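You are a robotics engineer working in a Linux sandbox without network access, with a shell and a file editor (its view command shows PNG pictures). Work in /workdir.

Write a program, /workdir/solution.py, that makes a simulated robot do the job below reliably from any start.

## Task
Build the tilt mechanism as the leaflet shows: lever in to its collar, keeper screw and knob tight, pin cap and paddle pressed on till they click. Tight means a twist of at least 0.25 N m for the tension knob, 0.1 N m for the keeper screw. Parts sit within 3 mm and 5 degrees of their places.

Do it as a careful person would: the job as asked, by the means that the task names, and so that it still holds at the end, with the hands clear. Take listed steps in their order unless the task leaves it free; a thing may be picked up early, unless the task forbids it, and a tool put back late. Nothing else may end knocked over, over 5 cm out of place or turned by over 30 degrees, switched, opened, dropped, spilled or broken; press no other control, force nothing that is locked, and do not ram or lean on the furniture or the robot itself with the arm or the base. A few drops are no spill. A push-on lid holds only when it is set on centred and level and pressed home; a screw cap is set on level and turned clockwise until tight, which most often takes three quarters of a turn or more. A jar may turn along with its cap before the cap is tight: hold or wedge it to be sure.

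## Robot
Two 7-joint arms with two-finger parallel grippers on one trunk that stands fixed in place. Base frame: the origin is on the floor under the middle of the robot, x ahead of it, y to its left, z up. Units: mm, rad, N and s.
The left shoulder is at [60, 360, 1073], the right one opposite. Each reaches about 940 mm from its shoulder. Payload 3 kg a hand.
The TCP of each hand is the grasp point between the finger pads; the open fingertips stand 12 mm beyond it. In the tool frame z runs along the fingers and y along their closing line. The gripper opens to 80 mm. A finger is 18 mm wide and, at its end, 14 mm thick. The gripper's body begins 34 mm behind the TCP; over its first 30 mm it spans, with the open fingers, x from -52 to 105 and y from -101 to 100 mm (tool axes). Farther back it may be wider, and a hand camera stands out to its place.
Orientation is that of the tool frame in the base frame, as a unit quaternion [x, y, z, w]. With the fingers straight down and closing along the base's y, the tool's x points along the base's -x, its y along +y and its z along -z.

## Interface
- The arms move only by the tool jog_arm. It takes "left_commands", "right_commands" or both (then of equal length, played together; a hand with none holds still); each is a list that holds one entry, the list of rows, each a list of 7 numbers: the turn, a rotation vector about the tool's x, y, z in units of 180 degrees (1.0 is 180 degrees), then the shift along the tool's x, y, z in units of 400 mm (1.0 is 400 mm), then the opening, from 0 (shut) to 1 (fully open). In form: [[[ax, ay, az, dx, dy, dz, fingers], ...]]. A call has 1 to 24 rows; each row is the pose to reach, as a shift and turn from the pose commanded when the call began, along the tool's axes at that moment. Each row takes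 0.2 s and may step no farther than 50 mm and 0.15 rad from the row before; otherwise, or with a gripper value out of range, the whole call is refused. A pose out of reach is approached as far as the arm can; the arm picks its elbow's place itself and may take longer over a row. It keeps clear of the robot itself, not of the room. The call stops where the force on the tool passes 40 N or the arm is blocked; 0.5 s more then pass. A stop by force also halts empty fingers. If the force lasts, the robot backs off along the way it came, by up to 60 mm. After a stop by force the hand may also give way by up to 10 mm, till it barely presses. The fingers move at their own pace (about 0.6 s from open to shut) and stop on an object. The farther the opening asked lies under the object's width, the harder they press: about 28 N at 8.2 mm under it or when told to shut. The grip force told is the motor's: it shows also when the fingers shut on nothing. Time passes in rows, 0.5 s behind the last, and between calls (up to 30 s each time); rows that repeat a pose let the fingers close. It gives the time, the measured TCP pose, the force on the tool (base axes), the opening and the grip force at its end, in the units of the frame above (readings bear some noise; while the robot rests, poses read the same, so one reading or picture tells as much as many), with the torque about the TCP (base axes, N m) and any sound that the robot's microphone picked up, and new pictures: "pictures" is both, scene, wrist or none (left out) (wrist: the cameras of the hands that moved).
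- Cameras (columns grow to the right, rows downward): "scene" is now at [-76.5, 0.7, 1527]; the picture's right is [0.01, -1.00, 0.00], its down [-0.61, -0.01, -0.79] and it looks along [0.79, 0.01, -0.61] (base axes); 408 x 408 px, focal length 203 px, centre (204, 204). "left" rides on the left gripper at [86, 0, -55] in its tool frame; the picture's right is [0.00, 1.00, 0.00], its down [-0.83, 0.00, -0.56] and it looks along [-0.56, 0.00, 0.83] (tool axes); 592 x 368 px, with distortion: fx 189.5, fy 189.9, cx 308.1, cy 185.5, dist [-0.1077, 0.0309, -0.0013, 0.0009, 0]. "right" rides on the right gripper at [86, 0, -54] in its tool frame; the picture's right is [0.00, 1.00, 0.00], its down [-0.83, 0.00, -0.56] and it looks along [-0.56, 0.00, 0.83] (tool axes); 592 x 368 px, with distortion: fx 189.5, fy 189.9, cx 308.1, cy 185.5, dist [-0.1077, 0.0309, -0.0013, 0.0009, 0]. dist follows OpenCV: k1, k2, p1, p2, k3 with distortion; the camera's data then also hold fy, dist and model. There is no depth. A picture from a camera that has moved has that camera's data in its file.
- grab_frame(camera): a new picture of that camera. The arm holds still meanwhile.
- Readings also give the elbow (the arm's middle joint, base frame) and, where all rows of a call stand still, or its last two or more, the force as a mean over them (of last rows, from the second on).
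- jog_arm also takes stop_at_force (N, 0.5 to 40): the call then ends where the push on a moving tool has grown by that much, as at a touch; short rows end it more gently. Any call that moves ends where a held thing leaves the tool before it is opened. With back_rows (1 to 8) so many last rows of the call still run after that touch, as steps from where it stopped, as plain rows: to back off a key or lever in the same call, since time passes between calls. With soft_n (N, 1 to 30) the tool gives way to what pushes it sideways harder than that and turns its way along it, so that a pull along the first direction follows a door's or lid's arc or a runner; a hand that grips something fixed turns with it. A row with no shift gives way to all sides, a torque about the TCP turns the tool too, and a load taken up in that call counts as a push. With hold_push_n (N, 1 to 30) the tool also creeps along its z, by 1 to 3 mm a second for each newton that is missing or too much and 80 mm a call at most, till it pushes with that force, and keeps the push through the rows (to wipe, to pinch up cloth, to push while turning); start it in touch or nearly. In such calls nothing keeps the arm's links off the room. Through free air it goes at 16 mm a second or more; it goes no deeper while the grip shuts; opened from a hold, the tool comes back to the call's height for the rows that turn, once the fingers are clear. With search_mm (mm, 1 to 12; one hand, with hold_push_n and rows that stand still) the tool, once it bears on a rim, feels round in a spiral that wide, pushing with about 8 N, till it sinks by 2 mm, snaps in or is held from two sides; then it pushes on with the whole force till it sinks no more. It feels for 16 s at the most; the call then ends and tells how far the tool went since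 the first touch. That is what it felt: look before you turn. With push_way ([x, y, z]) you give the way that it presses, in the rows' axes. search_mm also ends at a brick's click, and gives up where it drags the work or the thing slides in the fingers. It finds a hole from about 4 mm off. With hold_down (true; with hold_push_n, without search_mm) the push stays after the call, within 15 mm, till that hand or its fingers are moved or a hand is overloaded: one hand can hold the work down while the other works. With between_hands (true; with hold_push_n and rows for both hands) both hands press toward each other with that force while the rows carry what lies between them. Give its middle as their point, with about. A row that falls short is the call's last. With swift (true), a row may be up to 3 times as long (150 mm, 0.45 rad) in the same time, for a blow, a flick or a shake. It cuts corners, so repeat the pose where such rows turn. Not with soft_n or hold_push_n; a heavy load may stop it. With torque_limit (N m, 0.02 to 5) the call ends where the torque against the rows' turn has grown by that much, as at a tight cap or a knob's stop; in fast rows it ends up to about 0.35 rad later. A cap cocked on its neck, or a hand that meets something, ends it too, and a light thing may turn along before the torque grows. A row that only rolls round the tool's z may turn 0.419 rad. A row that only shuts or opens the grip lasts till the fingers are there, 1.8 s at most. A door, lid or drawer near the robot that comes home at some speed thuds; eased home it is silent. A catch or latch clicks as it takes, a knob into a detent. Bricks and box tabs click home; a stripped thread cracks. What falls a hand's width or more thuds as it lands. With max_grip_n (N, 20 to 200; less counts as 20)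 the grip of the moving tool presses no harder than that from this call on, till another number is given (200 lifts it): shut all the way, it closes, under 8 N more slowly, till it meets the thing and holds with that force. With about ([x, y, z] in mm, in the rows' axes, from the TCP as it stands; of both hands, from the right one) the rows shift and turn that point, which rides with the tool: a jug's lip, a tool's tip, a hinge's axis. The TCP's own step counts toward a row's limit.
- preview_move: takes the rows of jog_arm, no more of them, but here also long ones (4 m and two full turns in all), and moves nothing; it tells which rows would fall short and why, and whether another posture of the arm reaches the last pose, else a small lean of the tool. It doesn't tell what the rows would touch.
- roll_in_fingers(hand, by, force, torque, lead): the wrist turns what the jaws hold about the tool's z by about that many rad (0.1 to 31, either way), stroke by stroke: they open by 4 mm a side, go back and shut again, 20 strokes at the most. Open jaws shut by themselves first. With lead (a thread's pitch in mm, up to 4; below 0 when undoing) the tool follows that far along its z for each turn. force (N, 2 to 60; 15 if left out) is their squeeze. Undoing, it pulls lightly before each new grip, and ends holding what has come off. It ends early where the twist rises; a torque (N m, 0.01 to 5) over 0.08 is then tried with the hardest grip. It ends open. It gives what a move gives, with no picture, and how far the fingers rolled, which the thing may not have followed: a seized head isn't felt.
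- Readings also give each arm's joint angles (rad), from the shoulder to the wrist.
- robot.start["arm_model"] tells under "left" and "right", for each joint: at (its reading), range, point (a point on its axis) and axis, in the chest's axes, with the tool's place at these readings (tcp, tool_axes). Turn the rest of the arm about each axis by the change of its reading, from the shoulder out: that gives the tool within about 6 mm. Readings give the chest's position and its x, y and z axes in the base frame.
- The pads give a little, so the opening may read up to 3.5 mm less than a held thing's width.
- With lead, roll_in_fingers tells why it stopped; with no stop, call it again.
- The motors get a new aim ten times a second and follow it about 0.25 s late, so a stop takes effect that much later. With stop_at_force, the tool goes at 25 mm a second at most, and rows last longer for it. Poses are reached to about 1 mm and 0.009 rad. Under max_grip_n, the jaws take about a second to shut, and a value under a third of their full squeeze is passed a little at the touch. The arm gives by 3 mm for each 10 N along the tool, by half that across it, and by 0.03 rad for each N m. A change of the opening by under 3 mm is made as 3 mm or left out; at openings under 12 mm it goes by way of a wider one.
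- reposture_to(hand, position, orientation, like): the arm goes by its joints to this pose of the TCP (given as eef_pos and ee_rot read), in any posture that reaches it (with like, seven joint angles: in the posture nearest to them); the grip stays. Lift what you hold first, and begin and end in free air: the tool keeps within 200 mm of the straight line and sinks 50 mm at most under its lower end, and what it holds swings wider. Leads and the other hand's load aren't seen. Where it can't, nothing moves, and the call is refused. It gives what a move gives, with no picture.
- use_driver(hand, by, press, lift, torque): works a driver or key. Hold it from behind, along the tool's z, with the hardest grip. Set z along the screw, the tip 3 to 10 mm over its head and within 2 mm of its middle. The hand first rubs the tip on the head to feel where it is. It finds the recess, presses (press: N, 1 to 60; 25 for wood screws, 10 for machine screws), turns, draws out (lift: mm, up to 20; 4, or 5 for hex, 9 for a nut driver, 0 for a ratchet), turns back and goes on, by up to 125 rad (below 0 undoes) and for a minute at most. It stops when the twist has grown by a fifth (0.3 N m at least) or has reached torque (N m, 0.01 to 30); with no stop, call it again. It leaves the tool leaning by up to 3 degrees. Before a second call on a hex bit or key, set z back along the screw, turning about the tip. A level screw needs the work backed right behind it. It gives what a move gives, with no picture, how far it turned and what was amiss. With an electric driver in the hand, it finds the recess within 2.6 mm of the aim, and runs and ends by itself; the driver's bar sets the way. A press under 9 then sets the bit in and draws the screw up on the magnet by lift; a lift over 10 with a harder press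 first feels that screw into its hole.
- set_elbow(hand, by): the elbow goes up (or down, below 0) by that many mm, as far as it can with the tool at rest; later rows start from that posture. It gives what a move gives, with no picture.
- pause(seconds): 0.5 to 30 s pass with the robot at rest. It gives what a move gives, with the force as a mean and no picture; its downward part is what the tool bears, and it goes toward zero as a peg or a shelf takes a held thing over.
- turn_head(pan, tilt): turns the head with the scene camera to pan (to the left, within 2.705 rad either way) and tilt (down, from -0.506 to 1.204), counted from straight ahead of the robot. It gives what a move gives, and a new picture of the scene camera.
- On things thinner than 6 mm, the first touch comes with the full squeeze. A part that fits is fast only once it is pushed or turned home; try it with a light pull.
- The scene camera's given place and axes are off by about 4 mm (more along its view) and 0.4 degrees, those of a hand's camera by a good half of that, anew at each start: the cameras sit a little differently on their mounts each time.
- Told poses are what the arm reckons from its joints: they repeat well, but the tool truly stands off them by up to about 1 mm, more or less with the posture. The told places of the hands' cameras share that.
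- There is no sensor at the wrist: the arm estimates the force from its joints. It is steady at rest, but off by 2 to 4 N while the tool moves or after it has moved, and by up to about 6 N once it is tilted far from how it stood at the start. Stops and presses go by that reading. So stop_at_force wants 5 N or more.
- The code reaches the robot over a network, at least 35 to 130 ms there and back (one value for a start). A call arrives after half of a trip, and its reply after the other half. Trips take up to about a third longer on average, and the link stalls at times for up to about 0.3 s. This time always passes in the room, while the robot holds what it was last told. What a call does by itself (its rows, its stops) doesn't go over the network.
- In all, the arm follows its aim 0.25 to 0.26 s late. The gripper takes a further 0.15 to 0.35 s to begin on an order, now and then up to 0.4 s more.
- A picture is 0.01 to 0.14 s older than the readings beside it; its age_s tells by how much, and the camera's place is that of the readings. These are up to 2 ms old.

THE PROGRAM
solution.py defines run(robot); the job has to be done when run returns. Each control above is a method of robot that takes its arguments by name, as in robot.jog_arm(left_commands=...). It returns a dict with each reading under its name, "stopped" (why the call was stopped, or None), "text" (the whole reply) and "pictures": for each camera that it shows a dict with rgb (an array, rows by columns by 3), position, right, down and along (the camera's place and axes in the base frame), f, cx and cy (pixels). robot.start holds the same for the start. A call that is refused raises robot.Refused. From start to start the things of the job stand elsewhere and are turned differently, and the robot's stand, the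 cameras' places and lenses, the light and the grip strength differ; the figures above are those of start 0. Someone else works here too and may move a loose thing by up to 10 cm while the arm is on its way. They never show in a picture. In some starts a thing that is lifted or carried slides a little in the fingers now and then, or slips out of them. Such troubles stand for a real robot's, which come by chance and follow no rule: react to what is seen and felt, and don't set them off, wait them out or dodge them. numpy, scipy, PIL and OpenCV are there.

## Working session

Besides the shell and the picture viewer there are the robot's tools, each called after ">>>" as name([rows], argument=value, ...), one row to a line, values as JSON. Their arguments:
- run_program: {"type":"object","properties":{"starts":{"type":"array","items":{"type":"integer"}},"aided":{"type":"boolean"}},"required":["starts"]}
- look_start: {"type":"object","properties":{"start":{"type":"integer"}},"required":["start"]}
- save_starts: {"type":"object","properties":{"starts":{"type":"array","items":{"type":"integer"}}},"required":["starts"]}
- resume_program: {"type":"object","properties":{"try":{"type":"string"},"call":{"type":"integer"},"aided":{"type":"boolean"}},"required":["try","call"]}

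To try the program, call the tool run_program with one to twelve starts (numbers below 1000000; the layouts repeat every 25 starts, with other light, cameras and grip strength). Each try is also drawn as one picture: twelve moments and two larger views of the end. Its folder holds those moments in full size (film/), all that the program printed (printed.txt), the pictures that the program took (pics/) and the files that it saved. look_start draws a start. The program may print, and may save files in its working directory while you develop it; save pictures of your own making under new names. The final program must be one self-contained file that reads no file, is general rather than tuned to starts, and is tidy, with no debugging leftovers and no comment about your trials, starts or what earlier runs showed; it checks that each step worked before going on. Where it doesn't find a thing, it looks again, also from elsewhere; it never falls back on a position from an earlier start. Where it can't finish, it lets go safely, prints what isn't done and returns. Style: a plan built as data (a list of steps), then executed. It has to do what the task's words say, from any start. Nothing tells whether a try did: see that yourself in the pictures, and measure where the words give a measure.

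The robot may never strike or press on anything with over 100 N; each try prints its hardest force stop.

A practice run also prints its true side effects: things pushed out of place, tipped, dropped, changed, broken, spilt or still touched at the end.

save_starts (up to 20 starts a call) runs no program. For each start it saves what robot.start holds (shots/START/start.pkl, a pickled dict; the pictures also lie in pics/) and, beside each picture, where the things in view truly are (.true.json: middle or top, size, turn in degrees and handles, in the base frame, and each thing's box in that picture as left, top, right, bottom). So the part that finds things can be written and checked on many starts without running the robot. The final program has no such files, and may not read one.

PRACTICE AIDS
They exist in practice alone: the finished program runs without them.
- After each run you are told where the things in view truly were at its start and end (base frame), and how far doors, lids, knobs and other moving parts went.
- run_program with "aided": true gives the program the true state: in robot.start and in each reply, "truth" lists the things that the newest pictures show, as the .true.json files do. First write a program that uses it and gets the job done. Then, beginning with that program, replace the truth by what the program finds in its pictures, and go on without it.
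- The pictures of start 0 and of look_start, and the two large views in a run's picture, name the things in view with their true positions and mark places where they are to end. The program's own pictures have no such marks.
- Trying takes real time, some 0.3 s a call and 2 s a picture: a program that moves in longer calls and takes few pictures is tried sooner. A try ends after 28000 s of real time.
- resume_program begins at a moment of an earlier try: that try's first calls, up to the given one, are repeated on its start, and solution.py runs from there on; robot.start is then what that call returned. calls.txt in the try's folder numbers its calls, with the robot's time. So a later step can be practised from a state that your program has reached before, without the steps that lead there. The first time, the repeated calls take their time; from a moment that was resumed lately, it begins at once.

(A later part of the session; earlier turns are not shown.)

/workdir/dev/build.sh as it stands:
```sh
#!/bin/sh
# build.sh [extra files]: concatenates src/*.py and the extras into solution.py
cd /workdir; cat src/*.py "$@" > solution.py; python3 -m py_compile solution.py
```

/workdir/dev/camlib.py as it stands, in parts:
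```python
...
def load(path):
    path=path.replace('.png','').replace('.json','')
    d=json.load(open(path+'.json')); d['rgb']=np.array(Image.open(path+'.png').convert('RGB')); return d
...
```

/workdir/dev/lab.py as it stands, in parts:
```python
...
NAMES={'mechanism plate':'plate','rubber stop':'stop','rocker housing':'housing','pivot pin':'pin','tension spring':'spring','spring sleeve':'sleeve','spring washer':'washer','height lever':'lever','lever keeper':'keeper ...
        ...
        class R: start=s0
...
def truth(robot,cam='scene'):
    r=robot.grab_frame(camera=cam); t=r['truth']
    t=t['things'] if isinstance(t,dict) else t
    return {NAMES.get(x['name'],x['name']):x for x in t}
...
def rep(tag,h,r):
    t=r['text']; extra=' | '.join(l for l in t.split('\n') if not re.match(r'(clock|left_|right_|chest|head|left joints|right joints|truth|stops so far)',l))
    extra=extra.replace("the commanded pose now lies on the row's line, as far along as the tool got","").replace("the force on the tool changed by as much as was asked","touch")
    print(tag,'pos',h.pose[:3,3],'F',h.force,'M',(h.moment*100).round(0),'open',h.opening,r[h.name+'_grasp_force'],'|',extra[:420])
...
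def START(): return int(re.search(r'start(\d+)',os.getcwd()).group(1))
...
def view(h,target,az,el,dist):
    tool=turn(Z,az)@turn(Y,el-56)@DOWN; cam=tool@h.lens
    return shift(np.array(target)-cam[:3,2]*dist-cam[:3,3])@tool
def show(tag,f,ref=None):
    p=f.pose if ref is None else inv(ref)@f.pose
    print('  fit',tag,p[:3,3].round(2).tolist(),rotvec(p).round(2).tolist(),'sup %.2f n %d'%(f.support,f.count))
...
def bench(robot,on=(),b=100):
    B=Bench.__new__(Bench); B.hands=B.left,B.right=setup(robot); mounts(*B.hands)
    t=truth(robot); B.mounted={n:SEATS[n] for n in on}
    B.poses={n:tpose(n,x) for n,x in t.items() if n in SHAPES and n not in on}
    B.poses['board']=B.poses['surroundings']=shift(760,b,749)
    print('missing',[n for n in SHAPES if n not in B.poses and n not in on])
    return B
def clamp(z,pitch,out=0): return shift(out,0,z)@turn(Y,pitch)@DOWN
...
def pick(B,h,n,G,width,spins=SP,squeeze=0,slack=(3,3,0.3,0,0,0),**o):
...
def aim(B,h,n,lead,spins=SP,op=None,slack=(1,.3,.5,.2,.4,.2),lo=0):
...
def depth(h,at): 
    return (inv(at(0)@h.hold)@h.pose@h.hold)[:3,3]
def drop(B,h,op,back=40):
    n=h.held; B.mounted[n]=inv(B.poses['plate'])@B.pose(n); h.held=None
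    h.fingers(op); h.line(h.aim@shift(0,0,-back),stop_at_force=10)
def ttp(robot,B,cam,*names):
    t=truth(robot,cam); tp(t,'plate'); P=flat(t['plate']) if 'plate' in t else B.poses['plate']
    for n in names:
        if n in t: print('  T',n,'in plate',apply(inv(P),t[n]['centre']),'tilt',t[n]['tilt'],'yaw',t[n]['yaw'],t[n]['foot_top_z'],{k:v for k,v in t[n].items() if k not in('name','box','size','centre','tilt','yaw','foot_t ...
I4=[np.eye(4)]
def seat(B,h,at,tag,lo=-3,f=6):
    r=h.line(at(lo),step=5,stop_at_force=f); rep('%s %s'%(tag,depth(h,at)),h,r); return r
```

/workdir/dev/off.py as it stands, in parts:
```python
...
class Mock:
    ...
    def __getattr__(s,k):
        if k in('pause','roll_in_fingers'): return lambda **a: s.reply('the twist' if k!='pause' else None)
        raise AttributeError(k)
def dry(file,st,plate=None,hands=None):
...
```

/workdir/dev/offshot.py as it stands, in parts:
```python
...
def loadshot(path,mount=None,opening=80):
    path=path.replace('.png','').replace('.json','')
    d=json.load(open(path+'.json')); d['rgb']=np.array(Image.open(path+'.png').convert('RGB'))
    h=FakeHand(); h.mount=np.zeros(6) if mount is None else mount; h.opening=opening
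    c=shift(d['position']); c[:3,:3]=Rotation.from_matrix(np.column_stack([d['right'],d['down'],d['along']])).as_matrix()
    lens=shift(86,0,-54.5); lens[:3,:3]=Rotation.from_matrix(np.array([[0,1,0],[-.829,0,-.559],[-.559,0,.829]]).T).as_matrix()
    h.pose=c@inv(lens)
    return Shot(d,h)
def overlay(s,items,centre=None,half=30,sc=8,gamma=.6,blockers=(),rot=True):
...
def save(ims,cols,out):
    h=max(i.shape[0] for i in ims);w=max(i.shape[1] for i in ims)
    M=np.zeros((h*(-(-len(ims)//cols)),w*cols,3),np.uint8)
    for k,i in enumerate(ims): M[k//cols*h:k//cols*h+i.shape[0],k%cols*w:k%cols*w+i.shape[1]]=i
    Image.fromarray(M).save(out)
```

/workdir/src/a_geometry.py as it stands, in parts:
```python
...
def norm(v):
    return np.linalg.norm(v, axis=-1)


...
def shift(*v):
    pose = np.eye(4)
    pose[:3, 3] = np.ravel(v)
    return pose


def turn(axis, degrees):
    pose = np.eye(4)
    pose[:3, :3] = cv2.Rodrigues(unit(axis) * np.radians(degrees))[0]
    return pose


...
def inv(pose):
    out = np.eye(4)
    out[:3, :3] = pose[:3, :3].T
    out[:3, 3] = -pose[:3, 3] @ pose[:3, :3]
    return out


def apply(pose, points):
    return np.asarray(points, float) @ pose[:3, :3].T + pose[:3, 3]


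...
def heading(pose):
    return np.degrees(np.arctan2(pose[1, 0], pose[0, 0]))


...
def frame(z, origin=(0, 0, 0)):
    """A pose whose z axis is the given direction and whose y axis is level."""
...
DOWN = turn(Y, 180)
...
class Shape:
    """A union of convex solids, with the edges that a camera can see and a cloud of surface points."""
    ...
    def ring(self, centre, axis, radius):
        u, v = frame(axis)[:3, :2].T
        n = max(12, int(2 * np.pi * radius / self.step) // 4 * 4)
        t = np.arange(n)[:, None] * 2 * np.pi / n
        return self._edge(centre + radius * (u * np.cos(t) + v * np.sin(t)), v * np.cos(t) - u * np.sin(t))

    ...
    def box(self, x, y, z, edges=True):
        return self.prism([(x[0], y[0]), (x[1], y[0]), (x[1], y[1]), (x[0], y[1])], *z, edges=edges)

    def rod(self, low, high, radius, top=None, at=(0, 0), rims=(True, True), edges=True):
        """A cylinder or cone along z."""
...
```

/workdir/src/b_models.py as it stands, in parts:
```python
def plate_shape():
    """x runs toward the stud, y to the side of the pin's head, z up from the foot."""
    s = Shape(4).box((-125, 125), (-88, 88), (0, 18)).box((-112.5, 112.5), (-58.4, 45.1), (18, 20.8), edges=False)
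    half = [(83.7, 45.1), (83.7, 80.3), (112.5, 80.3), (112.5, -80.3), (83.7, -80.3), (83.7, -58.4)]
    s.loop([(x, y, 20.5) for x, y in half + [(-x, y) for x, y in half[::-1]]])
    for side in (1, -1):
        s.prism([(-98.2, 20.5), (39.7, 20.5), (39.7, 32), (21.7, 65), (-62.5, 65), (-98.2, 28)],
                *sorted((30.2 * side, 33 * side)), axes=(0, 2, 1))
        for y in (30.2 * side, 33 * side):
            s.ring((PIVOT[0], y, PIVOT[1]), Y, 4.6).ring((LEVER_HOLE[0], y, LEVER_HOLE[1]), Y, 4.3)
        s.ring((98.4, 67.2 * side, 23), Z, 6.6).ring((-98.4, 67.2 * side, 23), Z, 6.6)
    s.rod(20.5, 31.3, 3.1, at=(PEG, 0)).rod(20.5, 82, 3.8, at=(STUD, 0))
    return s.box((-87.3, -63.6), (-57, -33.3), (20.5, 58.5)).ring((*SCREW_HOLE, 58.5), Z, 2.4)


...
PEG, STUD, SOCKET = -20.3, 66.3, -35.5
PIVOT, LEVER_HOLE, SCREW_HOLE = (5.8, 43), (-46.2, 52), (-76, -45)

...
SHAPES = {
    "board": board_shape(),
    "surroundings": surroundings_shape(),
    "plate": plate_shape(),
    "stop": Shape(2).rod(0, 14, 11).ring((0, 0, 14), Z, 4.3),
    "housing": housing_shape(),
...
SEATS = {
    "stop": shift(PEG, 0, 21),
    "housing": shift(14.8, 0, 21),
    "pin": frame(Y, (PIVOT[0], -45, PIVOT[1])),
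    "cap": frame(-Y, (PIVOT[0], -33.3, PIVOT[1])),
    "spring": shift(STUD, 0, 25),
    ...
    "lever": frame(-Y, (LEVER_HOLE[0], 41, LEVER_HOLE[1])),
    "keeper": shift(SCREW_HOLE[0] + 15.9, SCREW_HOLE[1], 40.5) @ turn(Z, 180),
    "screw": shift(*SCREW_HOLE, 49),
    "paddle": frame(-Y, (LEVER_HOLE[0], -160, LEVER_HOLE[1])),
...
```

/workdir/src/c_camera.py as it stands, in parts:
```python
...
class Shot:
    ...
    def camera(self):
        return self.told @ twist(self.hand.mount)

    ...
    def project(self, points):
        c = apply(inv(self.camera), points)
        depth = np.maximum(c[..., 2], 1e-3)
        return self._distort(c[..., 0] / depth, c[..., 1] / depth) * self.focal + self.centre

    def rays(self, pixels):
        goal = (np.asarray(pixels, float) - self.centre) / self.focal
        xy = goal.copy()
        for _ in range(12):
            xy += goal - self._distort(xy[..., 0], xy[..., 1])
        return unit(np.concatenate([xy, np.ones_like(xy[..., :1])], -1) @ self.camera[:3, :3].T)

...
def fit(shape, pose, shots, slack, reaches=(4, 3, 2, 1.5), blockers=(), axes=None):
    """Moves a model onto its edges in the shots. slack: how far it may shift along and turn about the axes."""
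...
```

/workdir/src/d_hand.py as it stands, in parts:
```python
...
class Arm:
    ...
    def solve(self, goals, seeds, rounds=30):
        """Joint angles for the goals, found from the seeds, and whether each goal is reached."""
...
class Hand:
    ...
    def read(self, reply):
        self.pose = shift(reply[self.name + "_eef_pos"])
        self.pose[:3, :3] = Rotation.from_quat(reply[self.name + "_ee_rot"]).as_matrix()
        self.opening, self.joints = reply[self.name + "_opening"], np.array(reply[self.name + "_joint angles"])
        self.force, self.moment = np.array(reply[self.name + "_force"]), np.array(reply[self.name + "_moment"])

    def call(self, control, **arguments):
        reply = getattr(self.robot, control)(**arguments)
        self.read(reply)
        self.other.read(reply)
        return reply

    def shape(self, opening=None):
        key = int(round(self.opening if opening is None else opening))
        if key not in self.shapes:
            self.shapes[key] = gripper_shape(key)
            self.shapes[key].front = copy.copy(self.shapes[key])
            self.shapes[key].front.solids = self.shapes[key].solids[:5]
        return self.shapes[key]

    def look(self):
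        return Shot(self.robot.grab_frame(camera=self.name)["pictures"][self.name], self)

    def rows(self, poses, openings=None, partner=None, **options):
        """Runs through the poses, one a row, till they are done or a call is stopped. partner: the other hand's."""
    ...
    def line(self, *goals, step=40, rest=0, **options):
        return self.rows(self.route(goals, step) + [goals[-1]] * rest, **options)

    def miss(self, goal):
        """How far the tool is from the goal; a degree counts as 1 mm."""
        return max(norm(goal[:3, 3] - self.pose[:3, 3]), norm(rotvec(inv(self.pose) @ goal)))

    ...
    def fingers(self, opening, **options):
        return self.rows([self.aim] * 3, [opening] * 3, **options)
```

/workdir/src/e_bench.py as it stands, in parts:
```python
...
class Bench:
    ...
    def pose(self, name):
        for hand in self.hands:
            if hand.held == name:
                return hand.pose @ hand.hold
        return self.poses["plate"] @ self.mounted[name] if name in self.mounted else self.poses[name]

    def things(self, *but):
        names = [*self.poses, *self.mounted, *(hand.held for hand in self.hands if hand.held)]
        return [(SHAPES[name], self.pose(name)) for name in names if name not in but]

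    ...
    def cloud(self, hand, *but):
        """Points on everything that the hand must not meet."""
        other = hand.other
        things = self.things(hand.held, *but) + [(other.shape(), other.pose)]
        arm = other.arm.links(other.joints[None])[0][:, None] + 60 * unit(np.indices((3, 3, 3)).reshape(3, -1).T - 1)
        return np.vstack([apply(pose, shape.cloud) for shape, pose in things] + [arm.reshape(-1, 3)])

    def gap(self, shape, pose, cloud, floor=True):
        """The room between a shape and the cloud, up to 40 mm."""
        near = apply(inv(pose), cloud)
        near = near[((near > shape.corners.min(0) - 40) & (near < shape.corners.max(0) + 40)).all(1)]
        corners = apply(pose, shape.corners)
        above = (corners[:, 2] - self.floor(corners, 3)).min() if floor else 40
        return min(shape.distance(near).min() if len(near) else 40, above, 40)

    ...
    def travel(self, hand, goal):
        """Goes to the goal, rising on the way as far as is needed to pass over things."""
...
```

View /workdir/tmp/o.png

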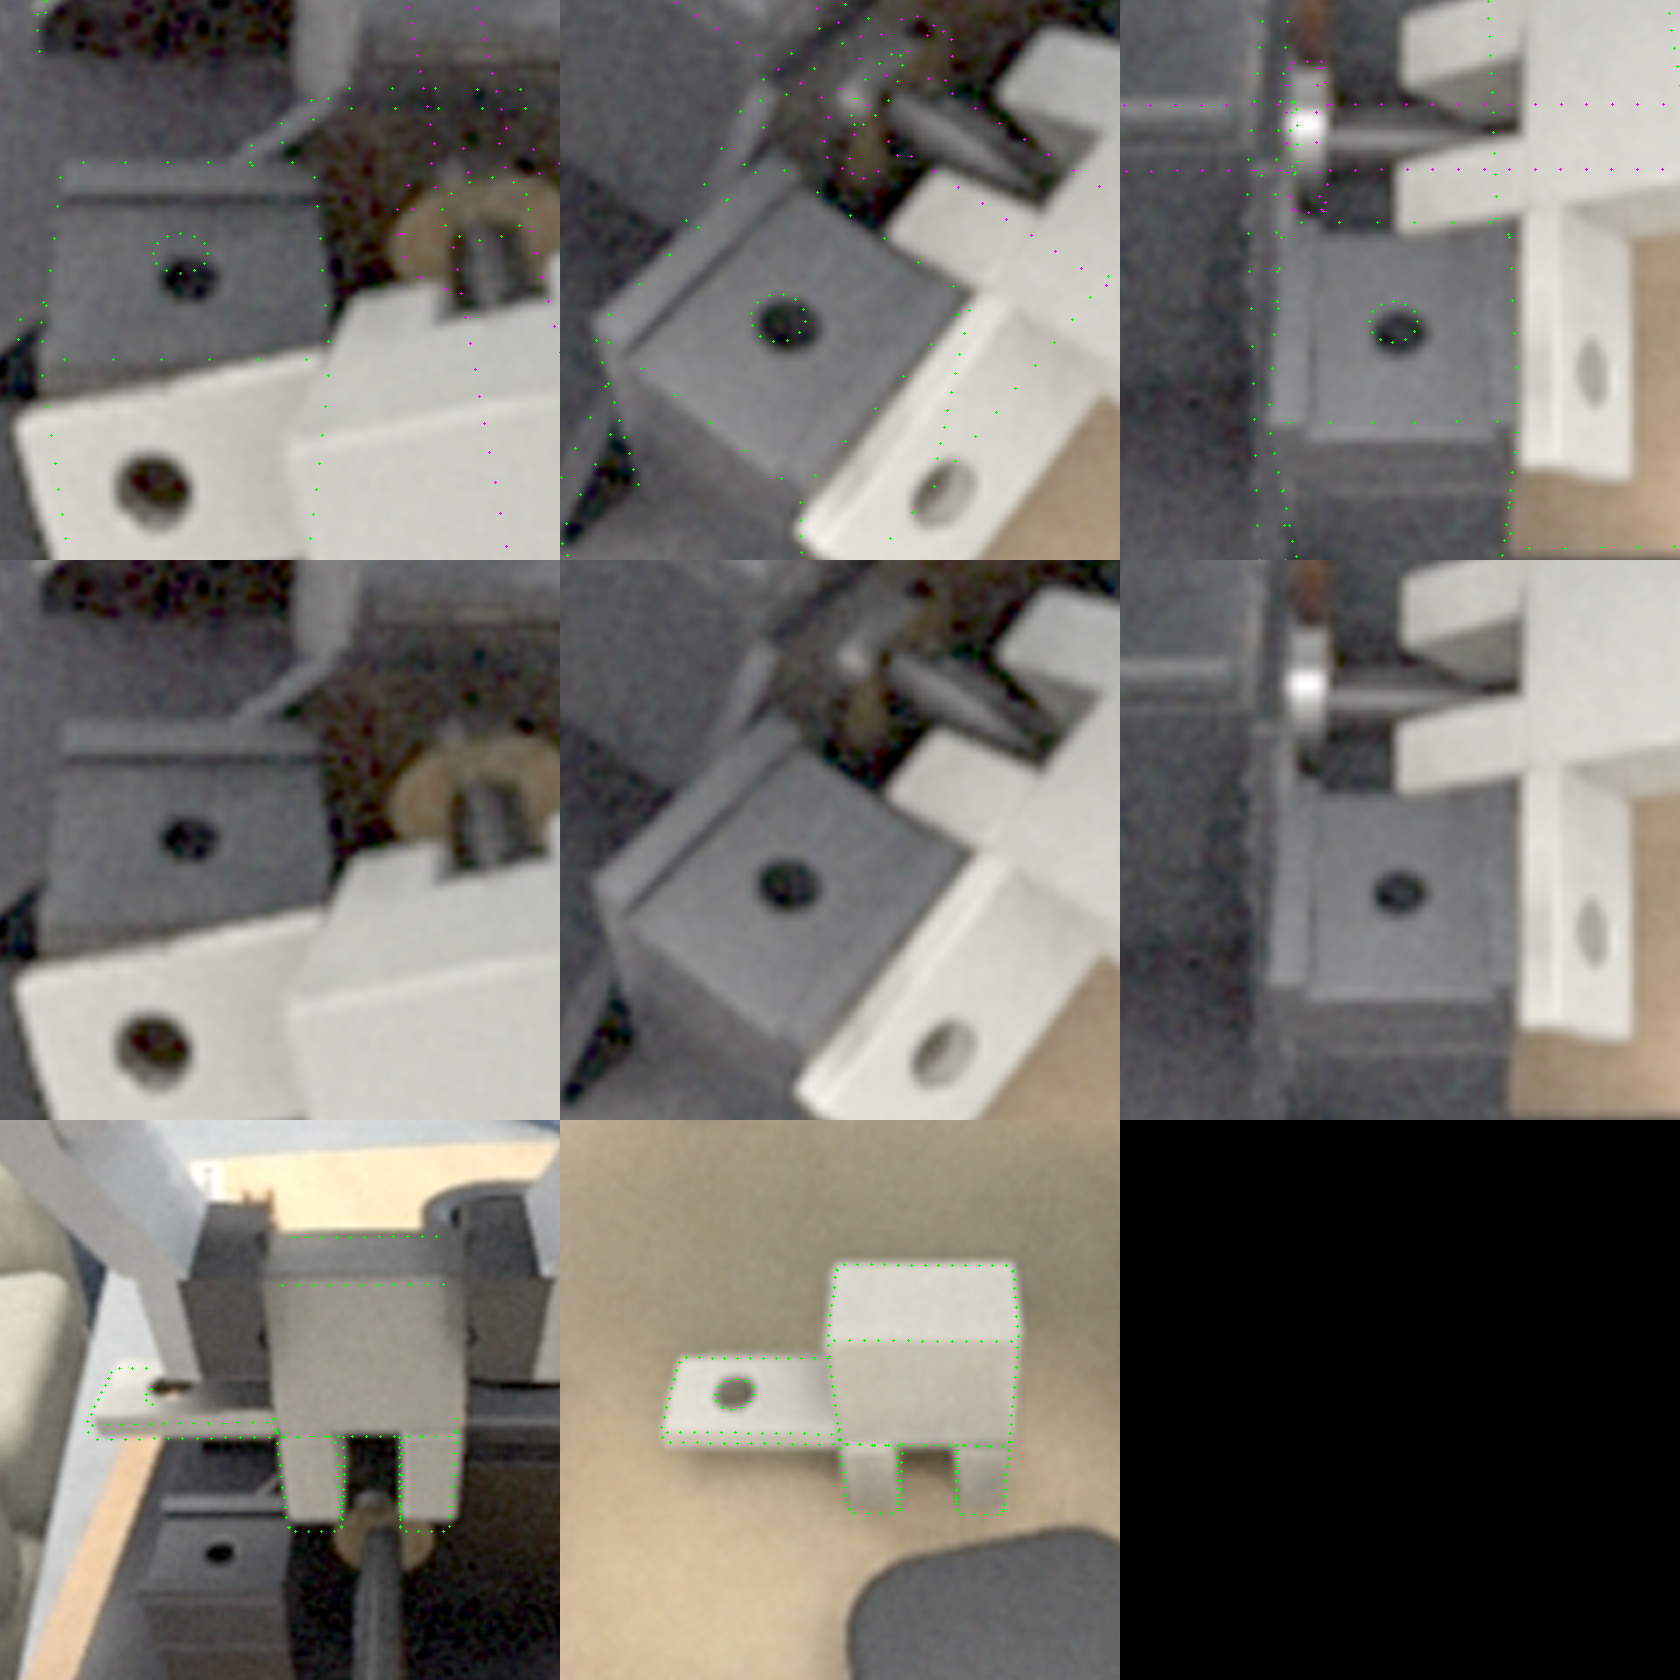

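```bash
cd /workdir; cat > tmp/a.py <<'E'
exec(open('dev/off.py').read()); exec(open('dev/offshot.py').read())
mL,mR=pickle.load(open('tmp/mount19.pkl','rb'))
np.set_printoptions(precision=2)
S=[loadshot(f'runs/019_start19/pics/{i}_right',mR,34) for i in (226,230,234)]
P=shift(691.16,150.5,749.05)@turn(Z,-9.99)
def tri(px):
    A=np.zeros((3,3));b=np.zeros(3)
    for s,p in zip(S,px):
        if p is None: continue
        c=s.project(apply(P,[(-68,-45,56)]))[0]; x0,y0=int(c[0])-40,int(c[1])-40
        uv=np.array([x0-.5+(560-p[0]%560)/7,y0-.5+(560-p[1]%560)/7])
        d=s.rays(uv);M=np.eye(3)-np.outer(d,d);A+=M;b+=M@s.camera[:3,3]
    return apply(inv(P),np.linalg.solve(A,b))
print('hole',tri([(188,280),(788,326),(1399,332)]))
print('rail outer corner',tri([(65,163),(592,325),(1272,428)]))
print('rail inner corner top',tri([(60,196),(620,350),(1308,426)]))
print('leg foot inner near',tri([(None),(888,240),(1397,235)]), tri([None,(942,170),(1396,163)]))
for r in (2.4,2.6,2.8):
  f=fit(Shape(1).rod(-.1,0,.1,edges=False).ring((0,0,0),Z,r),P@shift(-76,-45.3,56.5),S,(2,2,2,0,0,0)); print(r,(inv(P)@f.pose)[:3,3],f.support)
# toppled keeper
def K(h=7.6,c=0,l0=18.5,l1=9.2):
    s = Shape(2).box((-26.2, -0.9), (-7.6, 7.6), (18, 40.3)).box((-0.9, 25.9), (-7.6, 7.6), (18, 20.5))
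    s.box((-26.2, -l0), (c-h, c+h), (0, 18)).box((-l1, -0.9), (c-h, c+h), (0, 18))
    return s.ring((15.9, 0, 20.5), Z, 3)
best=None
for a in (45,56,65):
  for b in (-25,-12,0,12,25):
    for c in (-10,0,10):
      p=P@shift(-63.7,-65,57)@turn(Z,b)@turn(Y,c)@turn(X,a)@turn(Z,180)@shift(0,0,-20)
      f=fit(K(),p,S,(4,4,4,8,8,8),(8,6,4,3,2,1.5))
      if best is None or f.support>best.support: best=f
print(best.support)
for h in (7.6,7,6.5,6,5,4):
    print(h,[round(fit(K(h,c),best.pose,S,(1,1,1,2,2,2)).support,3) for c in (-(7.6-h),0,7.6-h)])
save([overlay(s,[(K(),best.pose)],apply(P,(-63,-62,56)),56,5.5,gamma=.8) for s in S],3,'tmp/o.png')
E
python3 tmp/a.py
```

```text
hole [-75.24 -45.43  55.67]
rail outer corner [-87.25 -33.25  58.31]
rail inner corner top [-87.24 -36.77  57.85]
leg foot inner near [-59.76 -45.02  51.32] [-51.02 -44.84  53.33]
2.4 [-75.46 -45.67  56.07] 0.5506213225747139
2.6 [-75.29 -45.56  55.64] 0.7341807572906518
2.8 [-75.25 -45.53  55.63] 0.7520981184542223
0.48123106019895945
7.6 [np.float64(0.48), np.float64(0.48), np.float64(0.48)]
7 [np.float64(0.48), np.float64(0.468), np.float64(0.449)]
6.5 [np.float64(0.479), np.float64(0.454), np.float64(0.431)]
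6 [np.float64(0.478), np.float64(0.437), np.float64(0.408)]
5 [np.float64(0.478), np.float64(0.416), np.float64(0.388)]
4 [np.float64(0.475), np.float64(0.395), np.float64(0.396)]
```

View /workdir/tmp/o.png

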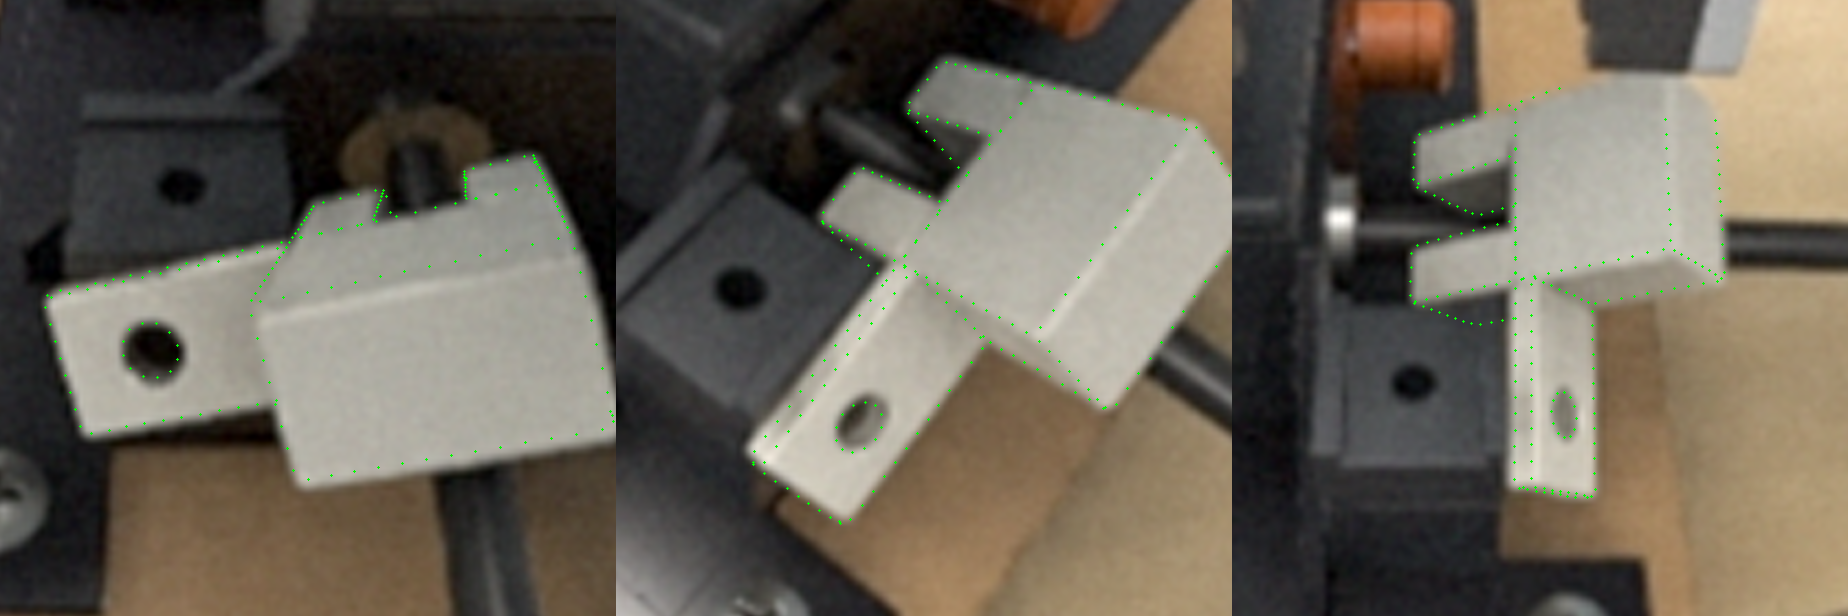

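```bash
cd /workdir; python3 - <<'E'
p='src/b_models.py'; s=open(p).read()
s=s.replace('''    return s.box((-87.3, -63.6), (-57, -33.3), (20.5, 58.5)).ring((*SCREW_HOLE, 58.5), Z, 2.4)''','''    for y in ((-57.6, -54.2), (-36.8, -33.3)):
        s.box((-87.3, -63.4), y, (55.7, 58))
    return s.box((-87.3, -63.4), (-57.6, -33.3), (20.5, 55.7)).ring((*SCREW_HOLE, 55.7), Z, 2.7)''')
s=s.replace('(-76, -45)','(-75.3, -45.5)').replace('SCREW_HOLE[1], 40.5)','SCREW_HOLE[1], 37.7)').replace('shift(*SCREW_HOLE, 49)','shift(*SCREW_HOLE, 46.5)')
open(p,'w').write(s)
E
cat > dev/exp9.py <<'E'

def run(robot):
    B=bench(robot,['stop','housing','pin','cap','spring','sleeve','washer','knob','lever']); L,R=B.hands
    pick(B,R,'keeper',shift(-13.5,0,38)@turn(Z,-90)@turn(Y,-10)@DOWN,25,I4,slack=(2,2,.3,0,0,3))
    at=aim(B,R,'keeper',28,I4,slack=(1,.3,.5,.2,.4,.2))
    r=R.line(at(26,0,1.5),at(9,0,1.5),at(6,0,0),step=5,stop_at_force=6); rep('k %s'%depth(R,at),R,r)
    seat(B,R,at,'keeper',-3,6); ttp(robot,B,'right','keeper'); drop(B,R,34); R.look(); ttp(robot,B,'right','keeper','lever')
    B.mounted['keeper']=SEATS['keeper']
    P=B.poses['plate']; S=[]
    for az,el,d in ((-10,56,125),):
        try: B.travel(R,view(R,apply(P,(-76,-45,62)),az,el,d)); S.append(R.look())
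        except Trouble as e: print(e)
    f=fit(SHAPES['plate'],P,S,(2,2,1,0,0,1),axes=P,blockers=B.things('plate')); show('plate',f); B.poses['plate']=P=shift(0,0,749-f.pose[2,3])@f.pose
    g=fit(SHAPES['keeper'],f.pose@SEATS['keeper'],S,(2,2,1,1,1,2),blockers=B.things('keeper')); show('keeper',g,f.pose)
    hole=apply(inv(f.pose)@g.pose,(15.9,0,20.5)); print('hole',hole)
    B.poses['screw']=frame((-.77,-.57,.26),(804.5,-336,751.4))
    G=shift(0,0,13.4)@turn(Y,75)@DOWN@shift(5.5,0,-8.3)
    pick(B,R,'screw',G,10,[turn(Z,a) for a in (0,180)],slack=(1,1,.2,1,1,5))
    at=aim(B,R,'screw',17,slack=(1,.3,.5,.2,3,.5),lo=8); ttp(robot,B,'right','screw'); seat(B,R,at,'screw',3,5); ttp(robot,B,'right','screw','keeper')
    drop(B,R,16,30); R.look(); ttp(robot,B,'right','screw','keeper')
    P=B.poses['plate']
    T=lambda w,a=0,off=0: P@shift(*SCREW_HOLE,w+12.4)@turn(Z,a)@shift(-off,0,0)@DOWN
    for off in (0,3,5.5):
        print(off,[(a,round(B.gap(R.shape(16),T(59,a,off),B.cloud(R,'screw')[B.cloud(R,'screw')[:,2]>749+58.5],False),1)) for a in range(-70,71,10)])
    R.asked=16; B.travel(R,T(85)); s=R.look()
    f=fit(SHAPES['plate'],P,[s],(2,2,1,0,0,1),axes=P,blockers=B.things('plate')); show('plate',f); B.poses['plate']=P=shift(0,0,749-f.pose[2,3])@f.pose
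    g=fit(SHAPES['screw'],f.pose@SEATS['screw']@shift(0,0,7.5),[s],(1,1,1,2,2,0),blockers=B.things('screw')); show('screw',g,f.pose)
    r=R.line(T(63,0),stop_at_force=6); rep('down',R,r)
    r=R.line(T(63,15),stop_at_force=6); ttp(robot,B,'right','screw')
    for k in range(2):
        r=R.call('roll_in_fingers',hand='right',by=0.55,force=30,torque=0.2,lead=0.8); rep('roll %.1f %.1f'%(r['clock'],heading(inv(T(63))@R.pose)),R,r); ttp(robot,B,'right','screw')
        R.aim=R.pose; R.asked=16; R.line(T(63,15))
E
python3 -c "exec(open('dev/off.py').read()); dry('dev/exp9.py',19,(691,150,-10))" && dev/build.sh dev/lab.py dev/exp9.py
```

```text
missing []
pick keeper 0 4.530921707495171
place keeper 0 3.215089909332547
hole [-75.3 -45.5  58.2]
pick screw 1 0.44022776581519085
place screw 13 1.2189350220870243
0 [(-70, np.float64(-3.6)), (-60, np.float64(-4.7)), (-50, np.float64(-4.2)), (-40, np.float64(-4.2)), (-30, np.float64(-4.4)), (-20, np.float64(-3.2)), (-10, np.float64(-2.0)), (0, np.float64(-0.3)), (10, np.float64(0.2)), (20, np.float64(1.9)), (30, np.float64(1.1)), (40, np.float64(-1.2)), (50, np.float64(-4.2)), (60, np.float64(-3.7)), (70, np.float64(-3.6))]
3 [(-70, np.float64(-4.8)), (-60, np.float64(-4.7)), (-50, np.float64(-4.2)), (-40, np.float64(-4.2)), (-30, np.float64(-3.2)), (-20, np.float64(-2.0)), (-10, np.float64(-0.3)), (0, np.float64(1.1)), (10, np.float64(3.2)), (20, np.float64(4.9)), (30, np.float64(3.2)), (40, np.float64(0.5)), (50, np.float64(-1.6)), (60, np.float64(-3.7)), (70, np.float64(-3.6))]
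5.5 [(-70, np.float64(-5.7)), (-60, np.float64(-4.7)), (-50, np.float64(-4.2)), (-40, np.float64(-3.2)), (-30, np.float64(-2.6)), (-20, np.float64(-0.3)), (-10, np.float64(0.8)), (0, np.float64(3.6)), (10, np.float64(5.7)), (20, np.float64(7.2)), (30, np.float64(5.7)), (40, np.float64(3.0)), (50, np.float64(-0.0)), (60, np.float64(-1.9)), (70, np.float64(-3.6))]
dry ok 74.47844872454242 46
```

```bash
cd /workdir; python3 - <<'E'
p='dev/exp9.py'; s=open(p).read()
s=s.replace("T(63,0),stop","T(63,15),stop").replace("R.travel","R.travel").replace("B.travel(R,T(85))","B.travel(R,T(85,15))").replace("by=0.55","by=0.3").replace("    r=R.line(T(63,15),stop_at_force=6); ttp","    ttp")
s=s[:s.index("    for off in")]+s[s.index("    R.asked=16; B.travel"):]
open(p,'w').write(s)
E
python3 -c "exec(open('dev/off.py').read()); dry('dev/exp9.py',19,(691,150,-10))" && dev/build.sh dev/lab.py dev/exp9.py
```

```text
missing []
pick keeper 0 4.530921707495171
place keeper 0 3.215089909332547
hole [-75.3 -45.5  58.2]
pick screw 1 0.44022776581519085
place screw 13 1.2189350220870243
dry ok 73.07844872454241 45
```

>>> resume_program(try="018_start19", call=162, aided=true)

```text
start 19: the program crashed; ended at 451 s after 1 calls; force stops 0; side effects: none; picture: runs/020_start19/film.png
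truly, at the start (base frame, mm): mechanism plate middle [790.0, 140.0, 790.0], turned -90.0 degrees; rubber stop middle [664.0, 470.0, 756.0], turned -90.0 degrees; rocker housing middle [695.0, 300.0, 787.0], turned -90.0 degrees; pivot pin middle [626.0, 421.0, 763.0], turned -180.0 degrees; tension spring middle [841.0, 361.0, 769.0], turned -8.0 degrees; spring sleeve middle [701.0, 560.0, 765.0], turned 137.0 degrees; spring washer middle [755.0, 425.0, 758.0], turned -90.0 degrees; height lever middle [621.0, -90.0, 763.0], turned -180.0 degrees; lever keeper middle [779.0, -214.0, 769.0], turned 77.0 degrees; short gas lift middle [682.0, -140.0, 777.0], turned 0.0 degrees; pin cap middle [795.0, -282.0, 757.0], turned 83.0 degrees; tension knob middle [784.0, 514.0, 770.0], turned -113.0 degrees; height paddle middle [763.0, -149.0, 757.0], turned 94.0 degrees; cross screwdriver middle [835.0, -150.0, 764.0], turned -90.0 degrees
truly, at the end (base frame, mm): mechanism plate middle [691.0, 150.0, 790.0], turned -100.0 degrees; rocker housing middle [705.0, 147.0, 808.0], turned -100.0 degrees; pivot pin middle [697.0, 150.0, 791.0], turned 170.0 degrees; tension spring middle [755.0, 138.0, 794.0], turned -169.0 degrees; spring sleeve middle [756.0, 139.0, 792.0], turned 5.0 degrees; spring washer middle [754.0, 139.0, 816.0], turned -130.0 degrees; height lever middle [632.0, 90.0, 799.0], turned -6.0 degrees; short gas lift middle [681.0, -140.0, 777.0], turned 0.0 degrees; pin cap middle [689.0, 107.0, 791.0], turned -10.0 degrees; tension knob middle [755.0, 139.0, 840.0], turned -18.0 degrees; mechanism parts board middle [760.0, 100.0, 757.0], turned -90.0 degrees; cross screwdriver middle [835.0, -150.0, 764.0], turned -90.0 degrees
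missing ['keeper', 'screw', 'paddle']
Traceback (most recent call last):
  File "solution.py", line 880, in run
    pick(B,R,'keeper',shift(-13.5,0,38)@turn(Z,-90)@turn(Y,-10)@DOWN,25,I4,slack=(2,2,.3,0,0,3))
    ~~~~^^^^^^^^^^^^^^^^^^^^^^^^^^^^^^^^^^^^^^^^^^^^^^^^^^^^^^^^^^^^^^^^^^^^^^^^^^^^^^^^^^^^^^^^
  File "solution.py", line 846, in pick
    tools=[B.pose(n)@s@G for s in spins]
           ~~~~~~^^^
  File "solution.py", line 684, in pose
    return self.poses["plate"] @ self.mounted[name] if name in self.mounted else self.poses[name]
                                                                                 ~~~~~~~~~~^^^^^^
KeyError: 'keeper'
```

```bash
cd /workdir; python3 - <<'E'
p='dev/lab.py'; s=open(p).read()
s=s.replace("    t=truth(robot); B.mounted=","""    t=truth(robot)
    import glob,json
    for f in glob.glob('/workdir/shots/%d/pics/*.true.json'%(START() if 'start' in os.getcwd() else 19)):
        for x in json.load(open(f))['things']: t.setdefault(NAMES.get(x['name'],x['name']),x)
    B.mounted=""")
open(p,'w').write(s)
E
python3 -c "exec(open('dev/off.py').read()); dry('dev/exp9.py',19,(691,150,-10))" && dev/build.sh dev/lab.py dev/exp9.py
```

```text
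missing []
pick keeper 0 4.530921707495171
place keeper 0 3.215089909332547
hole [-75.3 -45.5  58.2]
pick screw 1 0.44022776581519085
place screw 13 1.2189350220870243
dry ok 73.07844872454241 45
```

>>> resume_program(try="018_start19", call=162, aided=true)

```text
start 19: the program ran to its end; ended at 541 s after 53 calls; force stops 0; side effects: none; picture: runs/021_start19/film.png
truly, at the start (base frame, mm): mechanism plate middle [790.0, 140.0, 790.0], turned -90.0 degrees; rubber stop middle [664.0, 470.0, 756.0], turned -90.0 degrees; rocker housing middle [695.0, 300.0, 787.0], turned -90.0 degrees; pivot pin middle [626.0, 421.0, 763.0], turned -180.0 degrees; tension spring middle [841.0, 361.0, 769.0], turned -8.0 degrees; spring sleeve middle [701.0, 560.0, 765.0], turned 137.0 degrees; spring washer middle [755.0, 425.0, 758.0], turned -90.0 degrees; height lever middle [621.0, -90.0, 763.0], turned -180.0 degrees; lever keeper middle [779.0, -214.0, 769.0], turned 77.0 degrees; short gas lift middle [682.0, -140.0, 777.0], turned 0.0 degrees; pin cap middle [795.0, -282.0, 757.0], turned 83.0 degrees; tension knob middle [784.0, 514.0, 770.0], turned -113.0 degrees; height paddle middle [763.0, -149.0, 757.0], turned 94.0 degrees; cross screwdriver middle [835.0, -150.0, 764.0], turned -90.0 degrees
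truly, at the end (base frame, mm): mechanism plate middle [691.0, 150.0, 790.0], turned -100.0 degrees; rocker housing middle [705.0, 147.0, 808.0], turned -100.0 degrees; pivot pin middle [697.0, 150.0, 791.0], turned 170.0 degrees; spring sleeve middle [756.0, 139.0, 792.0], turned 5.0 degrees; height lever middle [632.0, 91.0, 799.0], turned -7.0 degrees; lever keeper middle [625.0, 116.0, 808.0], turned -100.0 degrees; short gas lift middle [681.0, -140.0, 777.0], turned 0.0 degrees; pin cap middle [689.0, 107.0, 791.0], turned -10.0 degrees; tension knob middle [754.0, 139.0, 840.0], turned -18.0 degrees; keeper screw middle [609.0, 119.0, 810.0], turned 118.0 degrees; height paddle middle [763.0, -149.0, 757.0], turned 87.0 degrees; mechanism parts board middle [760.0, 100.0, 757.0], turned -90.0 degrees; cross screwdriver middle [835.0, -150.0, 764.0], turned -90.0 degrees
]}
  T keeper in plate [-59.1 -44.9  59. ] tilt 5 yaw -101.0 [786.0, 830.0] {}
  T lever in plate [-47.7 -69.3  50. ] tilt 91 yaw -6.0 [787.0, 811.0] {}
  fit plate [690.65, 150.57, 749.19] [-0.0, 0.0, -9.96] sup 0.63 n 497
  fit keeper [-59.38, -45.83, 38.09] [0.33, -0.67, -179.9] sup 0.70 n 107
hole [-75.4 -45.7  58.5]
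pick screw 1 0.44022776581519085
  fit screw [-0.12, -0.63, -0.01] [90.82, 28.77, -118.72] sup 0.50 n 93
grip pos [ 789.9 -347.   765.3] F [-0.6  0.7  0.8] M [ -5. -16.   5.] open 9.4 42.7 | 
place screw 12 1.1880809446372458
  fit held screw [0.27, 0.03, -0.07] [0.01, -0.78, 0.0] sup 0.38 n 45
  fit plate [690.27, 150.87, 748.67] [-0.0, -0.0, -10.16] sup 0.63 n 305
  T plate {'centre': [691.0, 150.0, 790.0], 'yaw': -100.0, 'tilt': 0, 'foot_top_z': [749.0, 831.0]}
  T screw in plate [-75.2 -45.8  69. ] tilt 3 yaw 156.0 [810.0, 827.0] {}
screw [-0.4  1.   7.4] pos [599.8 120.1 823.7] F [ 1.9  4.5 -0.5] M [-16. -20.   0.] open 9.4 43.0 | stopped in row 3 (right hand): touch; 
  T plate {'centre': [690.0, 150.0, 790.0], 'yaw': -100.0, 'tilt': 0, 'foot_top_z': [749.0, 831.0]}
  T screw in plate [-74.4 -44.6  61. ] tilt 0 yaw 154.0 [802.0, 818.0] {}
  T keeper in plate [-58.1 -44.8  59. ] tilt 5 yaw -100.0 [785.0, 830.0] {}
  T plate {'centre': [691.0, 150.0, 790.0], 'yaw': -100.0, 'tilt': 0, 'foot_top_z': [749.0, 831.0]}
  T screw in plate [-75.4 -44.8  61. ] tilt 0 yaw 154.0 [802.0, 818.0] {}
  T keeper in plate [-59.1 -44.9  59. ] tilt 5 yaw -100.0 [786.0, 830.0] {}
  fit plate [690.69, 150.76, 749.3] [-0.0, 0.0, -10.03] sup 0.56 n 446
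  fit screw [-75.19, -44.5, 54.45] [0.14, 0.26, 0.0] sup 0.45 n 77
down pos [608.6 119.8 824.6] F [-0.1  0.7  0.3] M [-4. -6. 18.] open 16.4 0.0 | 
  T plate {'centre': [691.0, 150.0, 790.0], 'yaw': -100.0, 'tilt': 0, 'foot_top_z': [749.0, 831.0]}
  T screw in plate [-75.4 -44.8  61. ] tilt 0 yaw 154.0 [802.0, 818.0] {}
roll 533.5 2.0 pos [608.8 118.9 824.5] F [-0.2  0.2  0. ] M [ 8. -8. 11.] open 17.6 0.0 | fingers rolled: 0.297 | strokes: 1
  T plate {'centre': [691.0, 150.0, 790.0], 'yaw': -100.0, 'tilt': 0, 'foot_top_z': [749.0, 831.0]}
  T screw in plate [-75.4 -44.8  61. ] tilt 0 yaw 136.0 [802.0, 818.0] {}
roll 539.9 2.5 pos [608.3 118.6 824.9] F [-0.6 -0.9  0.2] M [ 12. -14.   2.] open 17.6 0.1 | fingers rolled: 0.297 | strokes: 1
  T plate {'centre': [691.0, 150.0, 790.0], 'yaw': -100.0, 'tilt': 0, 'foot_top_z': [749.0, 831.0]}
  T screw in plate [-75.4 -44.8  61. ] tilt 0 yaw 118.0 [802.0, 818.0] {}
```

```bash
cd /workdir
tail -3 runs/021_start19/calls.txt
cat > dev/exp10.py <<'E'

def run(robot):
    B=bench(robot,['stop','housing','pin','cap','spring','sleeve','washer','knob','lever','keeper','screw']); L,R=B.hands
    P=shift(690.69,150.76,749)@turn(Z,-10.03); B.poses['plate']=P
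    T=lambda w,a=0,off=5.5: P@shift(-75.3,-45,w+12.4)@turn(Z,a)@shift(-off,0,0)@DOWN
    R.asked=14.5; R.line(T(64,-6)); w=64
    def stroke(w,**o):
        A=[T(w,a) for a in (11,28,44,44,28,11,-6)]
        return R.rows(A,[14.5,14.5,14.5,0,0,0,0],swift=True,**o)
    tight=0
    for k in range(80):
        R.asked=14.5
        A=[R.aim]+[T(w,a) for a in (11,28,44,44,28,11,-6)]
        r=R.rows(A,[14.5,14.5,14.5,14.5,0,0,0,0],swift=True)
        print(k,round(r['clock'],1),'F',R.force,'Mz %.2f'%R.moment[2],R.opening,r['right_grasp_force'],r['stopped'],[l for l in r['text'].split('\n') if 'heard' in l],'miss %.1f'%R.miss(A[-1]))
        if k%5==0 or abs(R.moment[2])>.25:
            t=truth(robot,'right')
            if 'screw' in t:
                x=t['screw']; print('    screw',x['centre'],x['yaw'],x['tilt'],x['foot_top_z'],'keeper tilt',t['keeper']['tilt']); w=max(59.2,x['foot_top_z'][1]-749-5.5)
        tight+=abs(R.moment[2])>.25
        if tight>=4: break
    R.fingers(15); R.line(R.aim@shift(0,0,-30)); R.look(); ttp(robot,B,'right','screw','keeper','lever')
E
dev/build.sh dev/lab.py dev/exp10.py; python3 -c "
exec(open('dev/off.py').read().replace('norm(rv)<=8.6 or','norm(rv)<=8.6 or o.get(\"swift\") or')); dry('dev/exp10.py',19,(691,150,-10))" | tail -3
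```

```text
213 539.9 s roll_in_fingers
214 539.9 s grab_frame
215 541.1 s jog_arm
78 177.4 F [0 0 0] Mz 0.00 10 0 None [] miss 0.0
79 179.6 F [0 0 0] Mz 0.00 10 0 None [] miss 0.0
dry ok 181.5999999999985 86
```

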